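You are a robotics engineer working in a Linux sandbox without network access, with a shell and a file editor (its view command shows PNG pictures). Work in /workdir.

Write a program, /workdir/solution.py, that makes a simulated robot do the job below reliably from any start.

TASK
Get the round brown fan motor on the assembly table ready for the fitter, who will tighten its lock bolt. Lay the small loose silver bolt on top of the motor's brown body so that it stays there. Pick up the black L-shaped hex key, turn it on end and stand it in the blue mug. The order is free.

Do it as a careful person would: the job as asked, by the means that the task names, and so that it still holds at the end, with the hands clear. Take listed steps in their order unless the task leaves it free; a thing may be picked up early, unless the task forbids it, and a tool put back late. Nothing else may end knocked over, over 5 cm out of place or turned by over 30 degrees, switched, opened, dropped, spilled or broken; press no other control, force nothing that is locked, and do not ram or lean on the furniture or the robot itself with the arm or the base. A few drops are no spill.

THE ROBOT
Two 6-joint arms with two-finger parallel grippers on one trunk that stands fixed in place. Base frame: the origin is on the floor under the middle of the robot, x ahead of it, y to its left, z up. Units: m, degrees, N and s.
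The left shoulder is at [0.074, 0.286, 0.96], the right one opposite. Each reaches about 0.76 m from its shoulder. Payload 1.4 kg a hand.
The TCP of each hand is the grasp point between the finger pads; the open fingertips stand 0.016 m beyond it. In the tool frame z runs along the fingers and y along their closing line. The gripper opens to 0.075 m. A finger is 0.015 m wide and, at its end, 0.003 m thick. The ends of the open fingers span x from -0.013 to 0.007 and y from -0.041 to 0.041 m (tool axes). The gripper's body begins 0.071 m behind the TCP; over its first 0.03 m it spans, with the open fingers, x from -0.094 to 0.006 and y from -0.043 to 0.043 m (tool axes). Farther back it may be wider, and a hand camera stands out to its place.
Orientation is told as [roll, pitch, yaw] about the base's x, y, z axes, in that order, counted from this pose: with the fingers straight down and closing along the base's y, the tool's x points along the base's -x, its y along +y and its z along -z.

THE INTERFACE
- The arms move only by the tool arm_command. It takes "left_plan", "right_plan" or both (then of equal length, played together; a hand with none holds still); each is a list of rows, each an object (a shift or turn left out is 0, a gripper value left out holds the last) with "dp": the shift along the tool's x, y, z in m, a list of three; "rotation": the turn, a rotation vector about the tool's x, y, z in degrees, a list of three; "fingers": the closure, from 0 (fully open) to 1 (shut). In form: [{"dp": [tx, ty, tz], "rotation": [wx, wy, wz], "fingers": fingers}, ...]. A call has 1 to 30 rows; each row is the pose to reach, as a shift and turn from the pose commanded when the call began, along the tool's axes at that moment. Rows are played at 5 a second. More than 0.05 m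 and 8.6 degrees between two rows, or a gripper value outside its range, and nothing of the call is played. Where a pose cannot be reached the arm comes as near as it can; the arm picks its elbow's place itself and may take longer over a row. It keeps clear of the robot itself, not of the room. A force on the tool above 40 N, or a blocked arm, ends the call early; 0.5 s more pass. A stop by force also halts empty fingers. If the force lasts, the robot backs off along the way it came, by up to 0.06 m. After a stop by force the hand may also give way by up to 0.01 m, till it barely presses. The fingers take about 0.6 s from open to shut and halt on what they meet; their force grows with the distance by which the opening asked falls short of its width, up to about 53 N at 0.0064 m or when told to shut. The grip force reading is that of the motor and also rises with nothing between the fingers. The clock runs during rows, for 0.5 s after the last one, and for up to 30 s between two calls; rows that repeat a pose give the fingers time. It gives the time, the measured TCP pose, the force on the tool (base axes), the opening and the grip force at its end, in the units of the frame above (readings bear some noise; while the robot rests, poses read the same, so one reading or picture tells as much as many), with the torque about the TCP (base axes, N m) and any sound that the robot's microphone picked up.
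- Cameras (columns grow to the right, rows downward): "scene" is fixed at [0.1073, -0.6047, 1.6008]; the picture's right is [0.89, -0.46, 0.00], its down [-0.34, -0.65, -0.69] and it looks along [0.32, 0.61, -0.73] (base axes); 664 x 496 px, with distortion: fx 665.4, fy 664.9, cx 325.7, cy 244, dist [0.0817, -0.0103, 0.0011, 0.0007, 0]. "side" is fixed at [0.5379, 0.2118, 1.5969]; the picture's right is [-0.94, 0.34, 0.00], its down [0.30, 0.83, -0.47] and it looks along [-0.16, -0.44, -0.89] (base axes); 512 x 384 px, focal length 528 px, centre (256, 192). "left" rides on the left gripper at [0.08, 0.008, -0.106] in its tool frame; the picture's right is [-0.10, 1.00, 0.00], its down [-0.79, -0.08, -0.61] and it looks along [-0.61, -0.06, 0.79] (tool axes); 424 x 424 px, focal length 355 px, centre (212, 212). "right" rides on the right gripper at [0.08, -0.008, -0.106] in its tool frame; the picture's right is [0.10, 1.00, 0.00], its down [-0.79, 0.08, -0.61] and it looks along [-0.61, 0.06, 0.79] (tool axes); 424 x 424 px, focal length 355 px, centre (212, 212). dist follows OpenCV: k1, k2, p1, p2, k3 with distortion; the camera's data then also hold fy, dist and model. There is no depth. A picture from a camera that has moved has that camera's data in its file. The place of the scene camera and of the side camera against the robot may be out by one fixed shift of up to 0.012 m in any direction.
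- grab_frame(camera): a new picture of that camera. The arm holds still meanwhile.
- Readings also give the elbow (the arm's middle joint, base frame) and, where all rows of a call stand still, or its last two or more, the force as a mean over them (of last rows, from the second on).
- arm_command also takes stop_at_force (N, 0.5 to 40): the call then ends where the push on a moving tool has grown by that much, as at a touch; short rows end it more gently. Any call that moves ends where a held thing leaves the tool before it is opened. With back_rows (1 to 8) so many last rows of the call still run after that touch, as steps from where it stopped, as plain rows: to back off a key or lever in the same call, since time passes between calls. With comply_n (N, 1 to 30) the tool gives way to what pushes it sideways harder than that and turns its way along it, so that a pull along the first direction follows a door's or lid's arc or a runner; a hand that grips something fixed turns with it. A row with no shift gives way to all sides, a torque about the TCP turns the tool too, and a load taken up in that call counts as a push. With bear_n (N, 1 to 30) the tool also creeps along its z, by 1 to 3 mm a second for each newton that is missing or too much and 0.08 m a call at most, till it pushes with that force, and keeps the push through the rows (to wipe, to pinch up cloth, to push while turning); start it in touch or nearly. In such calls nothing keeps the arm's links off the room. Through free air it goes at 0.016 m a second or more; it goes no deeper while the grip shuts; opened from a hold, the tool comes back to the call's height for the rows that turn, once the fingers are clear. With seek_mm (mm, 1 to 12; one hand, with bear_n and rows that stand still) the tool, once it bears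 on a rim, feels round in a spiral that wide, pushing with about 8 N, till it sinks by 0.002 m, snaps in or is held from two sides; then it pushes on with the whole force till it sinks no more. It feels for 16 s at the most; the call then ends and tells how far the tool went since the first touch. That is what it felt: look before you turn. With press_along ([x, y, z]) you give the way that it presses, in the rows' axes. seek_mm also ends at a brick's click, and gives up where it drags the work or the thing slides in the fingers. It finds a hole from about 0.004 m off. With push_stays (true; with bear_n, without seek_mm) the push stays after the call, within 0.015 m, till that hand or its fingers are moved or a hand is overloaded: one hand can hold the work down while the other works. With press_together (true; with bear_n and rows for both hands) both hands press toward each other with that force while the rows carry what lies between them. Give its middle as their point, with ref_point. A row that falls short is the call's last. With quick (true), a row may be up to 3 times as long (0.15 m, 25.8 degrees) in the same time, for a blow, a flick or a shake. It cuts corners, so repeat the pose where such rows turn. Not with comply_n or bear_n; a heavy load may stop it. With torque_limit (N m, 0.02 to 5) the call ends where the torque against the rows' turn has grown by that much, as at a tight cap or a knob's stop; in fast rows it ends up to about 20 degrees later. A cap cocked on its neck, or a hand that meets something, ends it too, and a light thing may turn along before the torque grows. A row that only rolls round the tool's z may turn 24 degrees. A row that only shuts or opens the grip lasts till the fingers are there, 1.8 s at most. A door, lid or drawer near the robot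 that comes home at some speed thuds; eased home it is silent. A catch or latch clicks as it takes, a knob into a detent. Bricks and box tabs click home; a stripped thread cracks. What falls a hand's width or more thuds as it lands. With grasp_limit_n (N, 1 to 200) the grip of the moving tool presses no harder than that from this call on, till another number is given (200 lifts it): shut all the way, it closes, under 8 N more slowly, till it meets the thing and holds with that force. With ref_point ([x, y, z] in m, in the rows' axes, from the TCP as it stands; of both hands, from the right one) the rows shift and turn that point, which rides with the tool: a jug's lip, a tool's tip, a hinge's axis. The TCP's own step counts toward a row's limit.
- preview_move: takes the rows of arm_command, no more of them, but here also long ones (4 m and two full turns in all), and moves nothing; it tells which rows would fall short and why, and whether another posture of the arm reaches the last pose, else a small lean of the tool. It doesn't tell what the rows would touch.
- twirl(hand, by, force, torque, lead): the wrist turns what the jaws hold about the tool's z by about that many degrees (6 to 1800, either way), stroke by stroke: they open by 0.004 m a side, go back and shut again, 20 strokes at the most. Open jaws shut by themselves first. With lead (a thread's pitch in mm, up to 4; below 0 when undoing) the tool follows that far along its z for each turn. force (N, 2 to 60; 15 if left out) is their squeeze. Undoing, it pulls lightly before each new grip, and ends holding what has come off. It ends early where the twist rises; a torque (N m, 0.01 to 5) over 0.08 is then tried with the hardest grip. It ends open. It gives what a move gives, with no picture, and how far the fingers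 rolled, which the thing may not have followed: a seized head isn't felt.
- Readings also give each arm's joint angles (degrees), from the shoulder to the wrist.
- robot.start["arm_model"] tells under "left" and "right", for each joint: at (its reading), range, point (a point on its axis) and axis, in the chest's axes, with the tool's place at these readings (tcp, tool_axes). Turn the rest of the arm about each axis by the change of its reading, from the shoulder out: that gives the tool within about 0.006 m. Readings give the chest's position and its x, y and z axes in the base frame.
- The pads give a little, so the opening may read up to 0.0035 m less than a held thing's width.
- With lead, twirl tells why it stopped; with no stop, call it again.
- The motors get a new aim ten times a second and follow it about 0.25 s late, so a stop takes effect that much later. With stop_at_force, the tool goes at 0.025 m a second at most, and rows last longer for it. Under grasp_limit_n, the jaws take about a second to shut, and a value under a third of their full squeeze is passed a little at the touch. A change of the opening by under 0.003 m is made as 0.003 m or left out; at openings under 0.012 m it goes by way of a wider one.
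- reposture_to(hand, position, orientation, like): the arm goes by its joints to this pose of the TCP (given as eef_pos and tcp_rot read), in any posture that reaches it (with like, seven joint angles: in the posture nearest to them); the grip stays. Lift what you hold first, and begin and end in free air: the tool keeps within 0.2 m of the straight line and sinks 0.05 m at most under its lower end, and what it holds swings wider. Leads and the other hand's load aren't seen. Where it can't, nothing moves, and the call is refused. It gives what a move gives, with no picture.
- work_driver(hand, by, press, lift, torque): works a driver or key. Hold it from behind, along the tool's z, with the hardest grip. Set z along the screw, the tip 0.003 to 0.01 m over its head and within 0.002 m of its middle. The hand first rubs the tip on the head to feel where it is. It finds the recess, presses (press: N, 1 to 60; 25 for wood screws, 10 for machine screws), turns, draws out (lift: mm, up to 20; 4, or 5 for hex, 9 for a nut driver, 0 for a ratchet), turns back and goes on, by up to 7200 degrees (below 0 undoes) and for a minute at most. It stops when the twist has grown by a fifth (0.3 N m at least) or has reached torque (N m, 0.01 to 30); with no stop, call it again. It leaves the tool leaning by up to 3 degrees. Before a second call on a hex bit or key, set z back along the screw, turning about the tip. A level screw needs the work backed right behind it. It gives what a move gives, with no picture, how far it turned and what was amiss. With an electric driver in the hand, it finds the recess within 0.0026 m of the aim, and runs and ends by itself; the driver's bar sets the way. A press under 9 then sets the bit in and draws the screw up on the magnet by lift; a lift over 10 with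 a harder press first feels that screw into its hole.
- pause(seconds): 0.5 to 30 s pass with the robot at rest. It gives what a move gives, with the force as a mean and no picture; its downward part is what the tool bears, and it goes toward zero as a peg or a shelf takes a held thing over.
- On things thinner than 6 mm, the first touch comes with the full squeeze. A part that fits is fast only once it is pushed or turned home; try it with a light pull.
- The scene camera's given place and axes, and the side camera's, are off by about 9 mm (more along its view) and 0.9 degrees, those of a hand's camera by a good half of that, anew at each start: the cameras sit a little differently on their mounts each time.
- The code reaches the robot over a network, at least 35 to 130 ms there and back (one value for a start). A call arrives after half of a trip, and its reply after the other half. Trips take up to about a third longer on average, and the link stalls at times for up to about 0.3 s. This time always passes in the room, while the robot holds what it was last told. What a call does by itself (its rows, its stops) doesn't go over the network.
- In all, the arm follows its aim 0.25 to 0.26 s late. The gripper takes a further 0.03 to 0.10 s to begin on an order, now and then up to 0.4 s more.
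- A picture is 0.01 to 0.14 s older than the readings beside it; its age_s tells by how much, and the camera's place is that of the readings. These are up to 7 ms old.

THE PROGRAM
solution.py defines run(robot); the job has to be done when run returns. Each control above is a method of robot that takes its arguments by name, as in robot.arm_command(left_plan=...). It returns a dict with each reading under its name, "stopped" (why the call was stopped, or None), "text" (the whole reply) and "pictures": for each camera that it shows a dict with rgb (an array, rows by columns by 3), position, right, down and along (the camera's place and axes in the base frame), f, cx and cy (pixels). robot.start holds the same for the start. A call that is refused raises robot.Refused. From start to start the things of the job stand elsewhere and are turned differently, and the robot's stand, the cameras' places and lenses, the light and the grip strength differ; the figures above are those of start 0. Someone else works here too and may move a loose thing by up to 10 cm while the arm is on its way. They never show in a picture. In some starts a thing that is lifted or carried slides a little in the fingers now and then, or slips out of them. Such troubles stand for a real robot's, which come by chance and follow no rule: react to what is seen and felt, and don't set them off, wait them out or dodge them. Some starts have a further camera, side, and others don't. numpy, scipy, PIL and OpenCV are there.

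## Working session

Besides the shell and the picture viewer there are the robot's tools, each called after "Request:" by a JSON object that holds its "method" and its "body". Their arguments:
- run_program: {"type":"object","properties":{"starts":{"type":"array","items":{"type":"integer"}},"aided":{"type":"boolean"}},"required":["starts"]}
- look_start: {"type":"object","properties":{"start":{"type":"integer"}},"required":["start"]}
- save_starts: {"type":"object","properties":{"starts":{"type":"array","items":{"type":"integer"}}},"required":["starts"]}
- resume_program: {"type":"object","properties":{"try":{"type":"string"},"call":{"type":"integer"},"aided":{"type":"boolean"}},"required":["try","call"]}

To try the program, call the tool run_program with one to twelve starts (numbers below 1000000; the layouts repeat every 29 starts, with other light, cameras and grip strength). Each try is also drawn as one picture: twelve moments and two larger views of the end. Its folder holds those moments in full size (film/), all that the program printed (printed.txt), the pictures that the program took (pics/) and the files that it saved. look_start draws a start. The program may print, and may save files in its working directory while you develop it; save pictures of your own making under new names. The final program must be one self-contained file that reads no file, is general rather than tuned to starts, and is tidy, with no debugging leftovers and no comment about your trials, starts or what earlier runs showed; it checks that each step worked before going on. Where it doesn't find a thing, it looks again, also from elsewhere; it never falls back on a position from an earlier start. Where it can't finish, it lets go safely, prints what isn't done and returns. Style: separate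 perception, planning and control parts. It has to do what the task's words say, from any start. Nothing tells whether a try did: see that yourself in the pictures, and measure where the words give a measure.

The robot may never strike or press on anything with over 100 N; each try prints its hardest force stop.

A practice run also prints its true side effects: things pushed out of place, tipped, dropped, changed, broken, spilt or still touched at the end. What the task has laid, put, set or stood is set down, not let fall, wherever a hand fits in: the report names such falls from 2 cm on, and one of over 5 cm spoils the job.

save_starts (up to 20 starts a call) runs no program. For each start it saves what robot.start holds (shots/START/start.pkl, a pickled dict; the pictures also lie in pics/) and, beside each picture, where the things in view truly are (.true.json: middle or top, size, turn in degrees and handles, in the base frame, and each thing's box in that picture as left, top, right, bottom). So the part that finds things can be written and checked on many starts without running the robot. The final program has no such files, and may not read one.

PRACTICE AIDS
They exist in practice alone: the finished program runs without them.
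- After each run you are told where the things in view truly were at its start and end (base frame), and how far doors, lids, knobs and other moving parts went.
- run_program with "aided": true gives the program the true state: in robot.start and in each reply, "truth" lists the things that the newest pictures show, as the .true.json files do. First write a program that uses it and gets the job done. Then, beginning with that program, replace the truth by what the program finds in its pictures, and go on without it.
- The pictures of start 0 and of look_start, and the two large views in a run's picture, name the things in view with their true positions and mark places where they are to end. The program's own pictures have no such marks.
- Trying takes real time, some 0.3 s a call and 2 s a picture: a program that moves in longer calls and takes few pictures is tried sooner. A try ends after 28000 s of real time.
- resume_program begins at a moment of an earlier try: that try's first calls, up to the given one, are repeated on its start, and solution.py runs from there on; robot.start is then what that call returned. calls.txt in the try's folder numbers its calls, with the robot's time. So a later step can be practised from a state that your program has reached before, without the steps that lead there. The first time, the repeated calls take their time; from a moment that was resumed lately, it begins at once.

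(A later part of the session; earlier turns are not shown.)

```bash
cd /workdir && cat src/50_control.py src/55_tracking.py
```

```text
# ---------------------------------------------------------------------------
# Control
# ---------------------------------------------------------------------------
class Setback(Exception):
    """A step did not work out; the job may try it again."""


def required(result, complaint):
    if result is None:
        raise Setback(complaint)
    return result


class Arm:
    """One arm with its gripper and camera, commanded in true poses."""
    ROW_SHIFT, ROW_TURN, ROWS_PER_CALL = 0.035, 7.0, 22

    def __init__(self, robot, hand):
        self.robot, self.hand = robot, hand
        self.kinematics = Kinematics(robot.start, hand)
        self.grip = None
        self.take(robot.start)
        camera, read = Camera.of(robot.start["pictures"][hand]), self.reading
        self.model = ArmModel(camera.placed(read.axes.T @ (camera.position - read.point), read.axes.T @ camera.axes))

    def take(self, reply):
        """Note the readings of a reply."""
        def value(name):
            return np.array(reply[f"{self.hand}_{name}"], float)

        self.opening, self.force = float(value("gripper_width")), value("force")
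        axes = Rotation.from_euler("xyz", value("tcp_rot"), degrees=True).as_matrix() @ FINGERS_DOWN
        self.reading = self.reading_at(value("eef_pos"), axes)
        self.stopped = reply["stopped"]

    def reading_at(self, point, axes):
        return Reading(point, axes, *self.kinematics.posture(point, axes).slopes())

    @property
    def pose(self):
        point, axes = self.model.tool(self.reading)
        yaw = bearing(axes[:, 1]) - 90.0
        lean = float(np.degrees(np.arctan2(axes[:, 2] @ level(yaw), -axes[2, 2])))
        return Pose(point, self.kinematics.unwound(yaw, point), lean)

    def send(self, rows, **options):
        try:
            self.take(self.robot.arm_command(**{f"{self.hand}_plan": rows}, **options))
        except self.robot.Refused as refusal:
            raise Setback(f"the {self.hand} arm refused a move: {refusal}") from refusal

    def row(self, pose):
        point, axes = self.model.as_read(self.reading_at(pose.point, pose.axes))
        return {"dp": (self.reading.axes.T @ (point - self.reading.point)).tolist(),
                "rotation": turn_of(self.reading.axes.T @ axes).tolist()}

    def move(self, goal, row_shift=ROW_SHIFT):
        """Go to a pose on a straight line."""
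        poses = Pose.along([self.pose, goal], row_shift, self.ROW_TURN)
        count = len(poses.yaw)
        for chunk in np.array_split(np.arange(count), 1 + (count - 1) // self.ROWS_PER_CALL):
            self.send(within_row_limits([self.row(poses[index]) for index in chunk]))
            if self.stopped:
                raise Setback(f"the {self.hand} arm was stopped: {self.stopped}")
        if self.lost_its_load:
            raise Setback(f"the {self.hand} hand is empty")
        if np.linalg.norm(self.pose.point - goal.point) > 0.05:
            raise Setback(f"the {self.hand} arm fell short")

    @property
    def lost_its_load(self):
        return self.grip is not None and self.opening < self.grip.least_width

    def lower_to(self, pose, heights):
        """Come down on a pose in stages, each of which also corrects the sideways error of the last.

        The joints' friction swallows a centimetre or two when a move reverses, so no stage rises.
        """
        for height in heights:
            self.move(pose.raised(min(height, self.pose.point[2] - pose.point[2])), row_shift=0.012)

    def feel_down(self, floor):
        """Creep down until the hand sinks no more. Tells whether that was before the TCP got to this height."""
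        while self.pose.point[2] > floor:
            before = self.reading.point[2]
            self.send([{}] * 5, bear_n=2, press_along=(-UP @ self.reading.axes).tolist())
            if self.reading.point[2] > before - 0.002:
                return True
        return False

    def set_opening(self, opening):
        self.send([{"fingers": 1.0 - opening / FULL_OPENING}] * 2)

    def close_on(self, grip):
        self.set_opening(0.0)
        if not grip.least_width < self.opening < grip.greatest_width:
            raise Setback(f"the {self.hand} hand closed to {self.opening:.4f} m")
        self.grip = grip

    def let_go(self, opening):
        self.grip = None
        self.set_opening(opening)

    def picture(self):
        """A new picture of the hand's camera, with the reading that belongs to it."""
        picture = self.robot.grab_frame(camera=self.hand)["pictures"][self.hand]
        camera, mount = Camera.of(picture), self.model.given_mount
        axes = camera.axes @ mount.axes.T
        return picture["rgb"], self.reading_at(camera.position - axes @ mount.position, axes)


def within_row_limits(rows):
    """The rows, with further ones put in wherever a step is longer than the robot takes."""
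    result, last = [], np.zeros(6)
    for row in rows:
        now = np.r_[row["dp"], row["rotation"]]
        count = int(max(np.linalg.norm((now - last)[:3]) / 0.048, np.linalg.norm((now - last)[3:]) / 8.4)) + 1
        for values in np.linspace(last, now, count + 1)[1:]:
            result.append({"dp": values[:3].tolist(), "rotation": values[3:].tolist()})
        last = now
    return result
@dataclass
class Shot:
    """A picture of a hand's camera with the readings that belong to it."""
    arm: Arm
    rgb: np.ndarray
    reading: Reading
    opening: float

    @property
    def level(self):
        """Whether the camera looks out over the table rather than down on it."""
        return self.reading.axes[2, 2] > -0.85

    def view(self):
        model = self.arm.model
        hidden = hand_mask(model.mount(), self.opening, self.rgb.shape[:2], 5 if len(model.fingertips) == 2 else 18)
        return View(self.rgb, model.camera(self.reading), hidden)


class Bench:
    """What is known about the things on the table, and the looks and moves that keep it up to date."""
    SIDES = {"left": 1, "right": -1}
    # Where each hand surveys the table from: TCP, yaw and lean.
    SURVEY = {"left": [((0.29, 0.24, 1.00), 5, 42), ((0.29, 0.20, 1.01), -10, 12),
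                       ((0.31, 0.02, 1.00), 38, 42), ((0.31, 0.02, 1.01), -5, 15)],
              "right": [((0.29, -0.24, 1.01), -40, 22), ((0.29, -0.24, 1.01), 5, 15)]}
    # How each thing is looked at: height of the aim, distance of the camera, picture row and lean.
    FAR_LOOK = {"motor": (0.04, 0.30, 130, 20), "mug": (0.05, 0.27, 120, 20),
                "key": (0.0, 0.27, 120, 10), "bolt": (0.0, 0.25, 110, 10)}
    NEAR_LOOK = {"motor": (0.05, 0.22, 135, 30), "mug": (0.05, 0.22, 90, 30),
                 "key": (0.0, 0.20, 125, 5), "bolt": (0.0, 0.16, 110, 10)}
    CHECK_LOOK = {"motor": (0.05, 0.24, 130, 10), "mug": (0.06, 0.21, 110, 10)}

    def __init__(self, robot):
        self.robot = robot
        self.arms = {hand: Arm(robot, hand) for hand in self.SIDES}
        self.calibration = Calibration(arm.model for arm in self.arms.values())
        self.fixed_cameras = [name for name in ("scene", "side") if name in robot.start["pictures"]]
        self.things, self.tote, self.bold = {}, np.zeros((0, 3)), False
        self.survey_shots, self.last_shot, self.last_sighting = [], None, None

    # --- moving among the things ---
    def planner(self, arm):
        planner = Planner(arm.kinematics, arm.model.mount(), obstacles_of(self.things, self.tote, self.bold), arm.opening)
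        return planner.holding(arm.opening, arm.grip.thing.name, arm.grip.load) if arm.grip else planner

    def travel(self, arm, goal):
        for waypoint in required(self.planner(arm).route(arm.pose, goal), f"no safe way for the {arm.hand} arm"):
            arm.move(waypoint)

    def travel_if_safe(self, arm, goal):
        """Tells whether there was a safe way."""
        waypoints = goal and self.planner(arm).route(arm.pose, goal)
        for waypoint in waypoints or ():
            arm.move(waypoint)
        return bool(waypoints)

    def park(self, arm):
        outward = 55.0 * self.SIDES[arm.hand]
        place = np.r_[(arm.kinematics.base + 0.27 * level(outward))[:2], TABLE_Z + 0.23]
        if gap(arm.pose.point, place) > 0.05:
            self.travel(arm, Pose(place, outward / 2, 12.0))

    def clear_hands(self, apart_from=None):
        for arm in self.arms.values():
            if arm is not apart_from:
                self.park(arm)

    # --- looking ---
    def shoot(self, arm):
        rgb, reading = arm.picture()
        for side in (-1, 1) if arm.opening > FULL_OPENING - 0.001 else ():
            pixel = find_fingertip(rgb, arm.model.given_mount, side)
            if pixel is not None:
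                self.calibration.add_fingertip(arm.model, side, pixel)
        self.last_shot = Shot(arm, rgb, reading, arm.opening)
        return self.last_shot

    def survey(self):
        """First look at everything, from the fixed cameras and from well above the table."""
        pictures = [self.robot.start["pictures"][name] for name in self.fixed_cameras]
        fixed_views = [View(picture["rgb"], Camera.of(picture)) for picture in pictures]
        self.note_best(fixed_views)
        for arm in sorted(self.arms.values(), key=lambda arm: abs(arm.pose.point[1])):
            self.clear_hands(apart_from=arm)
            for point, yaw, lean in self.SURVEY[arm.hand]:
                if not self.travel_if_safe(arm, Pose(np.array(point), yaw, lean)):
                    continue
                shot = self.shoot(arm)
                self.survey_shots.append(shot)
                for name in ("motor", "mug", "key"):
                    thing = FINDERS[name](shot.view())
                    if thing and thing.score > SURE_SCORE[name]:
                        self.calibration.add_sighting(arm.model, shot.reading, thing)
        self.note_best(fixed_views + [shot.view() for shot in self.survey_shots])
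        self.map_furniture()

    def note_best(self, views):
        """Place each thing where the most views agree on it, as a sure and close one shows it."""
        for name, finder in FINDERS.items():
            seen = [(thing, view.camera.depth(thing.place)) for view in views if (thing := finder(view))]
            votes = [sum(other.score for other, _ in seen if gap(middle_of(other), middle_of(thing)) < 0.06)
                     for thing, _ in seen]
            if max(votes, default=0.0) > SURE_SCORE[name]:
                ranks = [vote + thing.score - distance for vote, (thing, distance) in zip(votes, seen)]
                self.things[name] = seen[int(np.argmax(ranks))][0]

    def map_furniture(self):
        """Place the post and the tote from the survey pictures, with the calibration as it now stands."""
        post = find_post([shot.view() for shot in self.survey_shots if shot.arm.hand == "left" and shot.level])
        if post:
            self.things["post"] = post
        views = [shot.view() for shot in self.survey_shots if shot.arm.hand == "right"]
        self.tote = np.concatenate([np.zeros((0, 3))] + [find_tote(view, find_mug(view)) for view in views])

    def bare_table(self):
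        return np.concatenate([np.zeros((0, 3))] + [find_bare_table(shot.view()) for shot in self.survey_shots])

    def notice_moves(self, view, apart_from):
        """Keep track of the big things wherever a picture happens to show that they were moved."""
        for name in {"motor", "mug"} & self.things.keys() - {apart_from}:
            thing = FINDERS[name](view, self.things[name].place)
            if thing and thing.score > SURE_SCORE[name] and gap(thing.place, self.things[name].place) > 0.035:
                self.things[name] = thing
                self.calibration.forget(name)

    def glance(self, arm, name, near, search):
        """Find a thing near a place in a new picture of the hand's camera."""
        shot = self.shoot(arm)
        view = shot.view()
        self.notice_moves(view, name)
        thing = FINDERS[name](view, near, search)
        if thing is None or thing.score < LEAST_SCORE[name]:
            return None
        self.last_sighting = thing, view.camera, shot
        self.calibration.add_sighting(arm.model, shot.reading, thing)
        self.things = {other.name: self.calibration.placed(other) for other in self.things.values()}
        return self.reread()

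    def confirm(self, arm, name):
        """Make sure, from close by, that a thing has not moved, and refine its place."""
        shot = self.shoot(arm)
        view = shot.view()
        self.notice_moves(view, name)
        thing = required(follow(view, self.things[name]), f"the {name} is no longer where it was")
        self.last_sighting = thing, view.camera, shot
        return self.reread()

    def reread(self):
        """Place the thing last seen anew, with the calibration as it now stands."""
        thing, camera, shot = self.last_sighting
        self.things[thing.name] = seen_anew(thing, camera, shot.arm.model.camera(shot.reading))
        return self.things[thing.name]

    def look_at(self, arm, name, place, look, yaw=None, lean=None):
        height, distance, row, usual_lean = look[name]
        pose = self.planner(arm).look_pose(np.r_[place[:2], TABLE_Z + height], distance, row,
                                           arm.kinematics.facing(place) if yaw is None else yaw,
                                           usual_lean if lean is None else lean)
        return self.glance(arm, name, place, 0.16) if self.travel_if_safe(arm, pose) else None

    def guesses(self, arm, name):
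        """Places where a thing may be: the last known, those that the fixed cameras show, then all over the table."""
        if name in self.things:
            yield middle_of(self.things[name])
        if arm.grip is None:
            self.park(arm)
        seen = []
        for camera in self.fixed_cameras:
            picture = self.robot.grab_frame(camera=camera)["pictures"][camera]
            seen.append(FINDERS[name](View(picture["rgb"], Camera.of(picture))))
        for thing in sorted(filter(None, seen), key=lambda thing: -thing.score):
            yield middle_of(thing)
        places = np.column_stack(combinations([0.37, 0.50, 0.63], np.arange(-0.48, 0.35, 0.16), [TABLE_Z]))
        start = self.things[name].place if name in self.things else arm.kinematics.base
        yield from sorted(places, key=lambda place: gap(place, start))

    def locate(self, arm, name):
        """Find a thing with this arm's camera, wherever it now is."""
        self.clear_hands(apart_from=arm)
        for place in self.guesses(arm, name):
            thing = self.look_at(arm, name, place, self.FAR_LOOK)
            if thing:
                return thing
        self.things.pop(name, None)
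        raise Setback(f"the {name} was not found")

    def inspect(self, arm, *names):
        """Look at these things in turn; that also sharpens the arm's calibration, and with it the furniture."""
        for name in names:
            self.locate(arm, name)
        self.map_furniture()

    def home_in(self, arm, name, plan):
        """Plan on a thing and look at it from near the planned pose, till the look confirms the plan."""
        for _ in range(4):
            before = self.things[name]
            pose = plan(before)
            thing = self.look_at(arm, name, middle_of(before), self.NEAR_LOOK, pose.yaw, min(max(pose.lean, 0), 35))
            if thing is None:
                self.locate(arm, name)
            elif gap(middle_of(thing), middle_of(before)) < 0.02 and abs(arm.pose.yaw - plan(thing).yaw) < 65:
                return thing
        raise Setback(f"the {name} did not stay in sight")
```

```bash
cd /workdir && cat src/00_head.py src/10_geometry.py src/40_planning.py
```

```text
"""Lay the loose bolt on the fan motor and stand the hex key in the blue mug.

Parts: geometry, perception, calibration, planning, control and the job itself.
Lengths are in metres and angles in degrees; places are in the base frame.
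"""
from dataclasses import dataclass, field, replace
from typing import Callable

import cv2
import numpy as np
from scipy import ndimage
from scipy.optimize import least_squares
from scipy.spatial import cKDTree
from scipy.spatial.transform import Rotation

# ---------------------------------------------------------------------------
# Dimensions of the things, the table and the hand
# ---------------------------------------------------------------------------
TABLE_Z = 0.78
WORK_AREA = ((0.22, 0.80), (-0.62, 0.44))       # x and y range that is searched
POST_AREA = ((0.40, 0.80), (0.08, 0.48))

MOTOR_PROFILE = ((0.062, 0.0056), (0.0718, 0.0262), (0.0718, 0.0312),
                 (0.0652, 0.0472), (0.0412, 0.057))  # (radius, height) of the body
MOTOR_RADIUS, MOTOR_HEIGHT, MOTOR_FLAT_RADIUS = 0.073, 0.057, 0.048
SHAFT_RADIUS, SHAFT_HEIGHT = 0.008, 0.115

MUG_PROFILE = ((0.0366, 0.0), (0.0399, 0.004), (0.0402, 0.067))
MUG_RADIUS, MUG_HEIGHT, MUG_FLOOR = 0.043, 0.080, 0.004
RIM_RADIUS, RIM_HEIGHT = 0.0431, 0.0785
MUG_HANDLE_REACH = 0.075

KEY_LONG, KEY_SHORT, KEY_RADIUS = 0.0922, 0.033, 0.0027   # legs from the corner
BOLT_LENGTH, BOLT_HEAD_LENGTH = 0.036, 0.006
BOLT_SHANK_RADIUS, BOLT_HEAD_RADIUS, BOLT_AXIS_HEIGHT = 0.0031, 0.0057, 0.004
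POST_SIDE, TOTE_HEIGHT, STORES_HEIGHT = 0.036, 0.145, 0.19
REST_HEIGHT = {"motor": 0.0, "mug": 0.0, "key": KEY_RADIUS, "bolt": BOLT_AXIS_HEIGHT}

FULL_OPENING = 0.075
TIP_Z, TIP_X = 0.016, (-0.004, 0.006)           # end of a finger, tool frame
TIP_HALF_THICKNESS = 0.0017
FINGER_ENDS = np.array([[x, 0.0, TIP_Z] for x in TIP_X])
PAD_CORNERS = np.array([[-0.017, 0.0, 0.0], *FINGER_ENDS, [TIP_X[1], 0.0, -0.010]])
# ---------------------------------------------------------------------------
# Geometry
# ---------------------------------------------------------------------------
UP = np.array([0.0, 0.0, 1.0])
FINGERS_DOWN = np.diag([-1.0, 1.0, -1.0])


def turn(vector):
    """Rotation matrix of a rotation vector (or of many) given in degrees."""
    vector = np.radians(np.asarray(vector, float))
    half_turns = np.linalg.norm(vector, axis=-1)[..., None, None] / np.pi
    cross = np.cross(np.eye(3), vector[..., None, :])
    return np.eye(3) + np.sinc(half_turns) * cross + np.sinc(half_turns / 2) ** 2 / 2 * cross @ cross


def turned(matrix, vector):
    return np.einsum("...ij,...j->...i", matrix, vector)


def turn_of(matrix):
    """Rotation vector, in degrees, of a rotation matrix."""
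    return np.degrees(Rotation.from_matrix(matrix).as_rotvec())


def level(angle):
    """Horizontal unit vector (or vectors) at this angle from the base's x."""
    angle = np.radians(angle)
    return np.stack([np.cos(angle), np.sin(angle), np.zeros_like(angle)], -1)


def bearing(vector):
    return np.degrees(np.arctan2(vector[..., 1], vector[..., 0]))


def wrap(angle):
    return (angle + 180.0) % 360.0 - 180.0


def gap(a, b):
    """Horizontal distance between two places."""
    return float(np.hypot(a[0] - b[0], a[1] - b[1]))


def tool_axes(yaw, lean):
    """Tool axes with a level closing line; with lean > 0 the fingers point towards yaw."""
    yaw, lean = np.broadcast_arrays(np.asarray(yaw, float), np.radians(lean))
    ahead, sine, cosine = level(yaw), np.sin(lean)[..., None], np.cos(lean)[..., None]
    return np.stack([-cosine * ahead - sine * UP, level(yaw + 90.0), sine * ahead - cosine * UP], -1)


def ring(radius, height, count=48):
    return level(np.arange(count) * 360.0 / count) * radius + UP * height


def combinations(*choices):
    """Flat arrays that together run through every combination of the choices."""
    return [grid.ravel() for grid in np.meshgrid(*choices, indexing="ij")]


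@dataclass
class Pose:
    """A place of the TCP with the yaw and lean of the tool, or an array of such poses."""
    point: np.ndarray
    yaw: float
    lean: float

    @property
    def axes(self):
        return tool_axes(self.yaw, self.lean)

    def __getitem__(self, index):
        return Pose(self.point[index], self.yaw[index], self.lean[index])

    def shifted(self, shift):
        return Pose(self.point + shift, self.yaw, self.lean)

    def raised(self, height):
        return self.shifted(UP * height)

    @staticmethod
    def carrying(tool_point, place, yaw, lean):
        """The pose that brings a point of the tool frame to a place."""
        return Pose(place - turned(tool_axes(yaw, lean), tool_point), yaw, lean)

    @staticmethod
    def along(waypoints, shift, angle):
        """Poses on the straight lines from the first waypoint on, at most this far apart."""
        corners = np.array([np.r_[pose.point, pose.yaw, pose.lean] for pose in waypoints])
        steps = []
        for start, end in zip(corners, corners[1:]):
            count = 1 + int(max(np.linalg.norm((end - start)[:3]) / shift, np.linalg.norm((end - start)[3:]) / angle))
            steps.append(np.linspace(start, end, count + 1)[1:])
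        steps = np.concatenate(steps)
        return Pose(steps[:, :3], steps[:, 3], steps[:, 4])


class Camera:
    """A pinhole camera, or an array of them; the columns of axes are right, down and along."""

    def __init__(self, position, axes, focal, centre, distortion=None):
        self.position, self.axes = position, axes
        self.focal, self.centre, self.distortion = focal, centre, distortion

    @staticmethod
    def of(picture):
        axes = np.column_stack([picture[name] for name in ("right", "down", "along")])
        return Camera(np.array(picture["position"], float), Rotation.from_matrix(axes).as_matrix(),
                      np.array([picture["f"], picture.get("fy", picture["f"])]),
                      np.array([picture["cx"], picture["cy"]]), picture.get("dist"))

    def placed(self, position, axes):
        return Camera(position, axes, self.focal, self.centre, self.distortion)

    def depth(self, points):
        return (points - self.position) @ self.axes[:, 2]

    def project(self, points):
        if self.axes.ndim == 2:
            local = (points - self.position) @ self.axes
        else:
            local = turned(np.swapaxes(self.axes, -1, -2), points - self.position)
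        depth = np.maximum(local[..., 2], 1e-4)
        x, y = local[..., 0] / depth, local[..., 1] / depth
        if self.distortion is not None:
            k1, k2, p1, p2, k3 = self.distortion
            r = np.minimum(x * x + y * y, 1.0)
            gain = 1 + r * (k1 + r * (k2 + r * k3))
            x, y = (x * gain + 2 * p1 * x * y + p2 * (r + 2 * x * x),
                    y * gain + 2 * p2 * x * y + p1 * (r + 2 * y * y))
        return np.stack([x, y], -1) * self.focal + self.centre


class Posture:
    """An arm's joint angles, and a point and the direction of each joint's axis, for one or many poses."""

    def __init__(self, tcp, joints, pivots, directions, slack):
        self.tcp, self.joints, self.pivots, self.directions, self.slack = tcp, joints, pivots, directions, slack

    def slopes(self):
        """Shift (m) and turn (degrees) of the tool for a degree of each joint."""
        return np.radians(np.cross(self.directions, self.tcp - self.pivots).T), self.directions.T


class Kinematics:
    """An arm with a swing joint, three parallel joints, a tilt and a roll, solved in closed form."""
    JOINTS = [0, 1, 3, 4, 5, 6]
    LEAST_BEND = 15.0

    def __init__(self, start, hand):
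        model, chest = start["arm_model"][hand], np.array(start["chest position"])
        readings, ranges, pivots, directions = (np.array(model[name])[self.JOINTS]
                                                for name in ("at", "range", "point", "axis"))
        tcp, tool = np.array(model["tcp"]), np.array(model["tool_axes"]).T
        wrist = pivots[5] + directions[5] * ((pivots[4] - pivots[5]) @ directions[5])
        self.base, self.wrist = pivots[0] + chest, tool.T @ (wrist - tcp)
        swing = bearing(wrist - pivots[0])
        chain = (np.array([*pivots[1:4], wrist]) - pivots[0]) @ np.column_stack([level(swing), UP])
        self.shoulder, self.links = chain[0], np.linalg.norm(np.diff(chain, axis=0), axis=1)
        angles, _, own_directions = self.solve(tcp + chest, tool)
        signs = np.sign((own_directions * directions).sum(1))
        self.low, self.high = np.sort(angles[:, None] + signs[:, None] * (ranges - readings[:, None])).T
        self.low[2] = max(self.low[2], self.LEAST_BEND)

    def solve(self, points, axes):
        wrist, along = points + axes @ self.wrist - self.base, axes[..., 2]
        swing = bearing(wrist)
        out, side = level(swing), level(swing + 90.0)

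        def link(length, dip):
            return length * (np.cos(dip)[..., None] * out - np.sin(dip)[..., None] * UP)

        def dip_of(vector):
            return np.arctan2(-vector[..., 2], (vector * out).sum(-1))

        upper, fore, last = self.links
        shoulder, hand_dip = self.shoulder[0] * out + self.shoulder[1] * UP, dip_of(along)
        knuckle = wrist - link(last, hand_dip)
        span = np.linalg.norm(knuckle - shoulder, axis=-1)
        bend = np.arccos(np.clip((span ** 2 - upper ** 2 - fore ** 2) / (2 * upper * fore), -1, 1))
        upper_dip = dip_of(knuckle - shoulder) - np.arctan2(fore * np.sin(bend), upper + fore * np.cos(bend))
        sideways = np.einsum("...i,...ij->...j", side, axes)
        angles = np.degrees(np.stack([np.radians(swing), upper_dip, bend, hand_dip - upper_dip - bend,
                                      np.arcsin(np.clip(sideways[..., 2], -1, 1)),
                                      np.arctan2(sideways[..., 0], sideways[..., 1])], -1))
        pivots = np.stack([0 * wrist, shoulder, shoulder + link(upper, upper_dip), knuckle, wrist, wrist], -2)
        directions = np.stack([0 * side + UP, side, side, side, np.cross(link(1.0, hand_dip), side), along], -2)
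        return angles, pivots + self.base, directions

    def facing(self, place):
        """Direction of a place as seen from the arm's base."""
        return bearing(place - self.base)

    def unwound(self, yaw, place):
        """The yaw, by whole turns, nearest to the direction in which the arm reaches."""
        return self.facing(place) + wrap(yaw - self.facing(place))

    def posture(self, points, axes):
        """slack is the angle left to the nearest joint limit; it is negative out of reach."""
        angles, pivots, directions = self.solve(points, axes)
        return Posture(points, angles, pivots, directions,
                       np.minimum(angles - self.low, self.high - angles).min(-1))
# ---------------------------------------------------------------------------
# Planning
# ---------------------------------------------------------------------------
class Obstacle:
    """Upright cylinders of one radius and height, standing on the table."""

    def __init__(self, name, places, radius, height):
        self.name, self.radius, self.top = name, radius, TABLE_Z + height
        self.places = cKDTree(np.atleast_2d(places)[:, :2])

    def distance(self, points):
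        """Distance of each point, negative inside; far from the obstacle it is a lower bound."""
        outside = np.maximum(np.maximum(self.places.mins - points[..., :2], points[..., :2] - self.places.maxes), 0)
        beside, above = np.hypot(outside[..., 0], outside[..., 1]) - self.radius, points[..., 2] - self.top
        if self.places.n > 1:
            near = np.maximum(beside, above) < 0.08
            beside[near] = self.places.query(points[near][:, :2])[0] - self.radius
        return np.hypot(np.maximum(beside, 0), np.maximum(above, 0)) + np.minimum(np.maximum(beside, above), 0)


ROBOT_BODY = (Obstacle("trunk", np.column_stack(combinations([0.05], np.arange(-0.42, 0.43, 0.04))), 0.115, 0.085),
              Obstacle("shoulders", [[0.06, -0.30], [0.06, 0.30]], 0.065, 0.25))


def obstacles_of(things, tote_cells, bold):
    """All that the arms have to keep clear of; what is only guessed at gets less room if bold.

    Guessed at are the mug's handle, which may point anywhere, the key, which may stand
    in the mug unless it is known to be elsewhere, and the stores to the left of the post.
    """
    obstacles, doubt = [Obstacle("table", [0.0, 0.0], 2.0, 0.0)], 0.025 * bold
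    if "motor" in things:
        obstacles += [Obstacle("motor", things["motor"].place, MOTOR_RADIUS, MOTOR_HEIGHT),
                      Obstacle("shaft", things["motor"].place, SHAFT_RADIUS, SHAFT_HEIGHT)]
    if "mug" in things:
        obstacles += [Obstacle("mug", things["mug"].place, MUG_RADIUS, MUG_HEIGHT),
                      Obstacle("handle", things["mug"].place, MUG_HANDLE_REACH - doubt, MUG_HEIGHT - 0.01)]
        if "key" not in things:
            obstacles.append(Obstacle("standing key", things["mug"].place, MUG_RADIUS + 0.01, KEY_LONG + 0.008))
    obstacles += [Obstacle(name, points_of(things[name]), 0.008, 0.008) for name in ("key", "bolt") if name in things]
    if "post" in things:
        stores = things["post"].place[:2] + np.column_stack(combinations(np.arange(-0.18, 0.0, 0.04), np.arange(0.15, 0.4, 0.04)))
        obstacles += [Obstacle("post", things["post"].place, 0.8 * POST_SIDE, 1.0),
                      Obstacle("stores", stores, 0.09 - doubt, STORES_HEIGHT),
                      Obstacle("back stores", stores + [0.15, 0.02], 0.09 - doubt, 1.0)]
    if len(tote_cells):
        obstacles.append(Obstacle("tote", tote_cells, 0.02, TOTE_HEIGHT))
    return obstacles


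def finger_spheres(opening):
    """Spheres (x, y, z, radius) that fill the two fingers, in the tool frame."""
    spheres = []
    for share in (0.05, 0.25, 0.5, 0.75, 1.0):
        radius = 0.003 + 0.011 * share
        for x in np.linspace(TIP_X[1] - radius, TIP_X[0] - 0.09 * share + radius, 1 + round(3 * share)):
            spheres += [[x, side * (opening / 2 + radius), TIP_Z - 0.086 * share, radius] for side in (-1, 1)]
    return np.array(spheres)


HAND_SPHERES = np.array([[x, y, -0.09, 0.022] for x in (-0.074, -0.044, -0.014) for y in (-0.025, 0.025)]
                        + [[-0.044, 0.0, -0.125, 0.036], [0.01, 0.0, -0.13, 0.012],
                           [0.045, 0.0, -0.122, 0.012], [0.084, 0.0, -0.112, 0.019]])


def arm_spheres(posture):
    """Centres and radii of spheres that fill the arm from its shoulder to its wrist."""
    _, shoulder, elbow, knuckle, wrist, _ = np.moveaxis(posture.pivots, -2, 0)
    centres = ([wrist, wrist + 0.04 * posture.directions[..., 4, :]]
               + [knuckle + share * (elbow - knuckle) for share in (0.0, 0.25, 0.5, 0.75)]
               + [elbow + share * (shoulder - elbow) for share in (0.0, 0.3, 0.6)])
    return np.stack(centres, -2), np.full(len(centres), 0.045)


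class Planner:
    """Rates poses of one arm by reach and clearance, and finds routes between them."""
< truncated lines 321-326 >
...elf.obstacles = kinematics, mount, obstacles
        self.opening, self.load = opening, np.zeros((0, 4)) if load is None else load

    def holding(self, opening, taken, load=None):
        """The planner for a hand with this opening, at or with the thing named."""
        return Planner(self.kinematics, self.mount, [each for each in self.obstacles if each.name != taken], opening, load)

    def rating(self, pose, touching=()):
        """1 with room to spare, 0 at the least that will do. The fingers may come near the things named."""
        axes = pose.axes
        posture = self.kinematics.posture(pose.point, axes)
        fingers = np.r_[finger_spheres(self.opening), self.load]
        own = np.r_[fingers, HAND_SPHERES]
        centres, radii = arm_spheres(posture)
        centres = np.concatenate([pose.point[..., None, :] + own[:, :3] @ np.swapaxes(axes, -1, -2), centres], -2)
        radii = np.r_[own[:, 3], radii]
        clearance = np.min([(part.distance(centres[..., :len(own), :]) - own[:, 3]).min(-1) for part in ROBOT_BODY], axis=0)
        for obstacle in self.obstacles:
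            first = len(fingers) if obstacle.name in touching else 0
            clearance = np.minimum(clearance, (obstacle.distance(centres[..., first:, :]) - radii[first:]).min(-1))
        return np.minimum.reduce([(posture.slack - self.LEAST_SLACK) / (self.GOOD_SLACK - self.LEAST_SLACK),
                                  (clearance - self.LEAST_CLEARANCE) / (self.GOOD_CLEARANCE - self.LEAST_CLEARANCE),
                                  (self.CEILING - pose.point[..., 2]) / 0.001, np.ones_like(clearance)])

    def rating_of_descent(self, pose, height, touching=()):
        return np.minimum.reduce([self.rating(pose.raised(share * height), touching) for share in (0.0, 0.5, 1.0)])

    def rating_of_grip(self, grip, pose=None):
        """Rating of taking a thing from the table, or of laying it down at another pose."""
        return self.holding(grip.opening, grip.thing.name).rating_of_descent(pose or grip.pose, 0.045, touching=("table",))

    def route(self, start, goal):
        """Waypoints of the shortest of the safest ways to a pose, or None."""
        ends = min(self.rating(start), self.rating(goal), 0.9)
        best, best_value = None, -np.inf
        for waypoints in self.route_choices(start, goal):
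            poses = Pose.along([start, *waypoints], 0.012, 4.0)
            worst = self.rating(poses).min()
            value = min(worst, ends) - len(poses.yaw) / 300
            if worst > min(ends, 0.0) - 0.1 and value > best_value:
                best, best_value = waypoints, value
                if len(waypoints) == 1 and worst >= ends - 0.05:
                    break
        return best

    def route_choices(self, start, goal):
        def over(pose, height, lean, pull):
            point = np.r_[pose.point[:2], max(pose.point[2], TABLE_Z + height)]
            return Pose(point - pull * level(self.kinematics.facing(point)), pose.yaw, max(pose.lean, lean))

        yield [goal]
        for height, lean, pull in zip(*combinations([0.10, 0.16, 0.21], [0.0, 20.0, 40.0], [0.0, 0.07, 0.16])):
            first, last = over(start, height, lean, pull), over(goal, height, lean, pull)
            yield from ([first, goal], [last, goal], [first, last, goal])
            middle = Pose((first.point + last.point) / 2, (first.yaw + last.yaw) / 2, max(first.lean, last.lean))
            yield [first, replace(middle, yaw=self.kinematics.facing(middle.point)), last, goal]

    def sight_line(self, row):
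        """Direction, in the tool frame, of the ray through the middle of a picture row."""
        line = self.mount.axes @ [0.0, (row - self.mount.centre[1]) / self.mount.focal[1], 1.0]
        return line / np.linalg.norm(line)

    def look_pose(self, target, distance, row, yaw, lean):
        """The pose nearest to the one asked for from which the camera sees a target in this row, or None."""
        yaws, leans, distances = combinations(yaw + np.arange(-120.0, 121.0, 10.0), np.arange(-10.0, 56.0, 5.0),
                                              distance * np.array([1.0, 1.15, 1.3, 1.6]))
        poses = Pose.carrying(self.mount.position + distances[:, None] * self.sight_line(row), target,
                              self.kinematics.unwound(yaws, target), leans)
        rating = self.rating(poses) - 9 * (poses.point[:, 2] < TABLE_Z + 0.035)
        choice = best_of(rating, np.abs(yaws - yaw) / 120 + np.abs(leans - lean) / 60 + distances / distance - 1)
        return None if choice is None else poses[choice[0]]


def best_of(rating, cost):
    """Index and worth of the best of some choices, or None if none of them will do."""
    worth = np.where(rating >= 0, np.sqrt(np.abs(rating)) - cost, -np.inf)
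    index = int(np.argmax(worth))
    return (index, float(worth[index])) if np.isfinite(worth[index]) else None


@dataclass
class Grip:
    """How a lying thing is taken: the pose, the opening before, the widths expected after, and how good that is."""
    thing: Thing
    pose: Pose
    opening: float
    least_width: float
    greatest_width: float
    worth: float = 0.0

    @property
    def leeway(self):
        """How much the pads may miss sideways of the closing line; a grip across a shaft may sit anywhere along it."""
        return 0.002 * (self.opening == NARROW_OPENING)

    @property
    def load(self):
        """Spheres (x, y, z, radius) that fill the held thing, in the tool frame."""
        points = (points_of(self.thing) - self.pose.point) @ self.pose.axes
        return np.column_stack([points, np.full(len(points), 0.004)])


NARROW_OPENING, WIDE_OPENING = 0.026, 0.060


def pinch_point(lean, height):
    """The middle of the finger pads, in the tool frame, at this height when the tips touch the table."""
    heights = PAD_CORNERS @ tool_axes(0.0, lean)[2]
    lowest = int(np.argmin(heights))
    edges = slice(lowest, None, -1), slice(lowest, None)
    return np.mean([[np.interp(heights[lowest] + height, heights[edge], values) for values in PAD_CORNERS[edge].T]
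                    for edge in edges], axis=0)


def pinch(planner, thing, place, yaw, lean):
    return Pose.carrying(pinch_point(lean, REST_HEIGHT[thing.name]), place, planner.kinematics.unwound(yaw, place), lean)


def grip_across(planner, thing, place, yaw, lean, cost):
    """A grip across the bolt's shank or a leg of the key, which runs through the place along yaw."""
    return Grip(thing, pinch(planner, thing, place, yaw, lean), NARROW_OPENING, 0.0012, 0.013, -cost)


def pose_like(grip, planner, thing):
    """The pose of the same grip on the thing lying otherwise; its place and heading may be arrays."""
    swing = thing.heading - grip.thing.heading
    point = thing.place + turned(turn(np.multiply.outer(swing, UP)), grip.pose.point - grip.thing.place)
    return Pose(point, planner.kinematics.unwound(grip.pose.yaw + swing, point), grip.pose.lean + 0 * swing)


def grip_like(grip, planner, thing):
    """The same grip on the thing as it is now seen; either end of the bolt will do."""
    if thing.name == "bolt":
        thing = replace(thing, heading=grip.thing.heading + wrap(2 * (thing.heading - grip.thing.heading)) / 2)
    return replace(grip, thing=thing, pose=pose_like(grip, planner, thing))


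# --- bolt ------------------------------------------------------------------
BOLT_RELEASE, BOLT_SEAT_RADIUS = 0.046, 0.028


def bolt_grips(planner, bolt):
    """Grips on the bolt's two ends, from which it can be laid down at any lean."""
    return [Grip(bolt, pinch(planner, bolt, bolt.place, bolt.heading + across, lean),
                 WIDE_OPENING, 0.028, 0.041, -abs(lean - 10) / 80)
            for across, lean in zip(*combinations([-90.0, 90.0], np.arange(-20.0, 41.0, 5.0)))]


def plan_bolt_seat(planner, motor, grip):
    """The pose that lays the held bolt on the flat top of the motor, across the near side of the shaft."""
    facing = planner.kinematics.facing(motor.place)
    yaws, leans = combinations(facing + np.arange(-90.0, 91.0, 10.0), np.arange(10.0, 66.0, 2.5))
    seats = motor.place + UP * (MOTOR_HEIGHT + BOLT_AXIS_HEIGHT) - BOLT_SEAT_RADIUS * level(yaws)
    poses = Pose.carrying(grip.load[:, :3].mean(0), seats, yaws, leans)
    rating = planner.holding(BOLT_RELEASE, "bolt").rating_of_descent(poses, 0.045, touching=("motor", "shaft"))
    choice = best_of(rating, np.abs(yaws - facing) / 200 + np.abs(leans - 30) / 100)
    return choice and (poses[choice[0]], choice[1])


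# --- key -------------------------------------------------------------------
KEY_RELEASE, KEY_ENTRY_HEIGHT = 0.014, 0.10
KEY_HOLD_FROM_TIP, KEY_HOLD_FROM_CORNER = 0.011, 0.016
KEY_AHEAD_AT_RIM = 0.019      # of the mug's axis, so that the key has little way to tip


def key_grips(planner, key):
    """Grips near one end of the long leg, which runs on towards the camera. The corner is the better foot."""
    return [grip_across(planner, key, key.place + hold * level(key.heading), key.heading + swing, lean,
                        cost + abs(lean + 8) / 100)
            for hold, swing, cost in ((KEY_LONG - KEY_HOLD_FROM_TIP, 0.0, 0.0), (KEY_HOLD_FROM_CORNER, 180.0, 0.25))
            for lean in np.arange(-28.0, 13.0, 4.0)]


def plan_key_stand(planner, mug, grip):
    """The pose that stands the held key on the mug's floor, tilted a little and close to the far rim."""
    facing = planner.kinematics.facing(mug.place)
    yaws, tilts, backs = combinations(facing + np.arange(-90.0, 91.0, 10.0), np.arange(12.0, 25.0, 3.0), [0.0, 0.008, 0.016])
    leans = grip.pose.lean + 90.0 - tilts
    corner, *_, tip, _, short_tip = grip.load[:, :3]
    foot = tip if np.linalg.norm(tip) > np.linalg.norm(corner) else 0.6 * corner + 0.4 * short_tip
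    ahead = KEY_AHEAD_AT_RIM - backs - (MUG_HEIGHT - MUG_FLOOR) * np.tan(np.radians(tilts))
    poses = Pose.carrying(foot, mug.place + UP * (MUG_FLOOR + KEY_RADIUS) + ahead[:, None] * level(yaws), yaws, leans)
    rating = planner.holding(KEY_RELEASE, "key").rating_of_descent(poses, KEY_ENTRY_HEIGHT, touching=("mug", "handle"))
    choice = best_of(rating - 9 * ((leans > 80) | (ahead < -0.02)),
                     np.abs(yaws - facing) / 200 + (tilts - 12) / 40 + backs / 0.04)
    return choice and (poses[choice[0]], choice[1])


# --- both ------------------------------------------------------------------
GRIPS = {"bolt": bolt_grips, "key": key_grips}
SEATS = {"bolt": plan_bolt_seat, "key": plan_key_stand}


def plan_grip(planner, thing, holder, wherever=False):
    """The best grip from which the thing can be set on or into its holder; wherever: if it lay just right."""
    def worth(grip, rating, seat_worth):
        return grip.worth + min(np.sqrt(rating), seat_worth) + 0.2 * (seat_worth - 1)

    rated = [(grip, 1.0 if wherever else planner.rating_of_grip(grip)) for grip in GRIPS[thing.name](planner, thing)]
    best = None
    for grip, rating in sorted((pair for pair in rated if pair[1] >= 0), key=lambda pair: -worth(*pair, 1.0)):
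        if best and best.worth > worth(grip, rating, 1.0) - 0.05:
            break
        seat = SEATS[thing.name](planner, holder, grip)
        if seat and (best is None or worth(grip, rating, seat[1]) > best.worth):
            best = replace(grip, worth=worth(grip, rating, seat[1]))
    return best


def spare_grips(planner, thing):
    """The best few of all the grips by which a thing can be lifted."""
    holds = [(thing.heading, 0.0, 0.0)]
    if thing.name == "key":
        holds = [(thing.heading, share * KEY_LONG, abs(share - 0.4) / 3) for share in (0.2, 0.4, 0.6, 0.85)]
        holds.append((thing.heading + 90.0 * thing.side, 0.65 * KEY_SHORT, 0.3))
    grips = [grip_across(planner, thing, thing.place + hold * level(heading), heading + swing, lean, cost + abs(lean - 5) / 150)
             for heading, hold, cost in holds for swing in (0.0, 180.0) for lean in np.arange(-20.0, 51.0, 10.0)]
    rated = [(grip, planner.rating_of_grip(grip)) for grip in grips + bolt_grips(planner, thing) * (thing.name == "bolt")]
    grips = [replace(grip, worth=grip.worth + np.sqrt(rating)) for grip, rating in rated if rating >= 0]
    return sorted(grips, key=lambda grip: -grip.worth)[:6]


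def free_spots(planner, grip, bare_cells):
    """Ways for a thing to lie on bare table so that this arm can take it with such a grip, and their ratings."""
    xs, ys, headings = combinations(*(np.arange(low, high, 0.03) for low, high in WORK_AREA), np.arange(0.0, 360.0, 20.0))
    spots = replace(grip.thing, place=np.column_stack([xs, ys, np.full(len(xs), grip.thing.place[2])]), heading=headings)
    points = points_of(spots)
    room = np.min([obstacle.distance(points).min(1) for obstacle in planner.obstacles
                   if obstacle.name not in ("table", grip.thing.name)], axis=0)
    free = (room > 0.025) & (cKDTree(bare_cells).query(points, distance_upper_bound=0.008)[0].max(1) < 1)
    spots = replace(spots, place=spots.place[free], heading=headings[free])
    rating = np.minimum(planner.rating_of_grip(grip, pose_like(grip, planner, spots)), (room[free] - 0.02) / 0.03)
    return replace(spots, place=spots.place[rating > 0], heading=spots.heading[rating > 0]), rating[rating > 0]


def plan_put_back(planner, grip, near, bare_cells):
    """The pose and the spot for laying the held thing down close by, or else where it was taken."""
    spots, ratings = free_spots(planner, grip, bare_cells)
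    if len(ratings) == 0:
        return grip.pose, grip.thing
    poses = pose_like(grip, planner, spots)
    index, _ = best_of(ratings, np.linalg.norm(poses.point - near.point, axis=1) + np.abs(poses.yaw - near.yaw) / 900)
    return poses[index], replace(spots, place=spots.place[index], heading=spots.heading[index])


def plan_shift(planners, thing, holder, bare_cells):
    """The arm, its grip, its last pose and the spot by which a thing is best laid anew for a good grip."""
    spares = [(arm, grip) for arm, planner in planners.items() for grip in spare_grips(planner, thing)]
    best, best_worth = None, -np.inf
    for next_planner in planners.values():
        wanted = plan_grip(next_planner, thing, holder, wherever=True)
        spots, ratings = free_spots(next_planner, wanted, bare_cells) if wanted else (None, [])
        for arm, grip in spares if len(ratings) else ():
            poses = pose_like(grip, planners[arm], spots)
            choice = best_of(np.minimum(ratings, planners[arm].rating_of_grip(grip, poses)),
                             np.linalg.norm(poses.point - grip.pose.point, axis=1) + np.abs(poses.yaw - grip.pose.yaw) / 900
                             + 0.15 * (planners[arm] is not next_planner) - grip.worth - wanted.worth)
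            if choice and choice[1] > best_worth:
                index, best_worth = choice
                best = arm, grip, poses[index], replace(thing, place=spots.place[index], heading=spots.heading[index])
    return best
```

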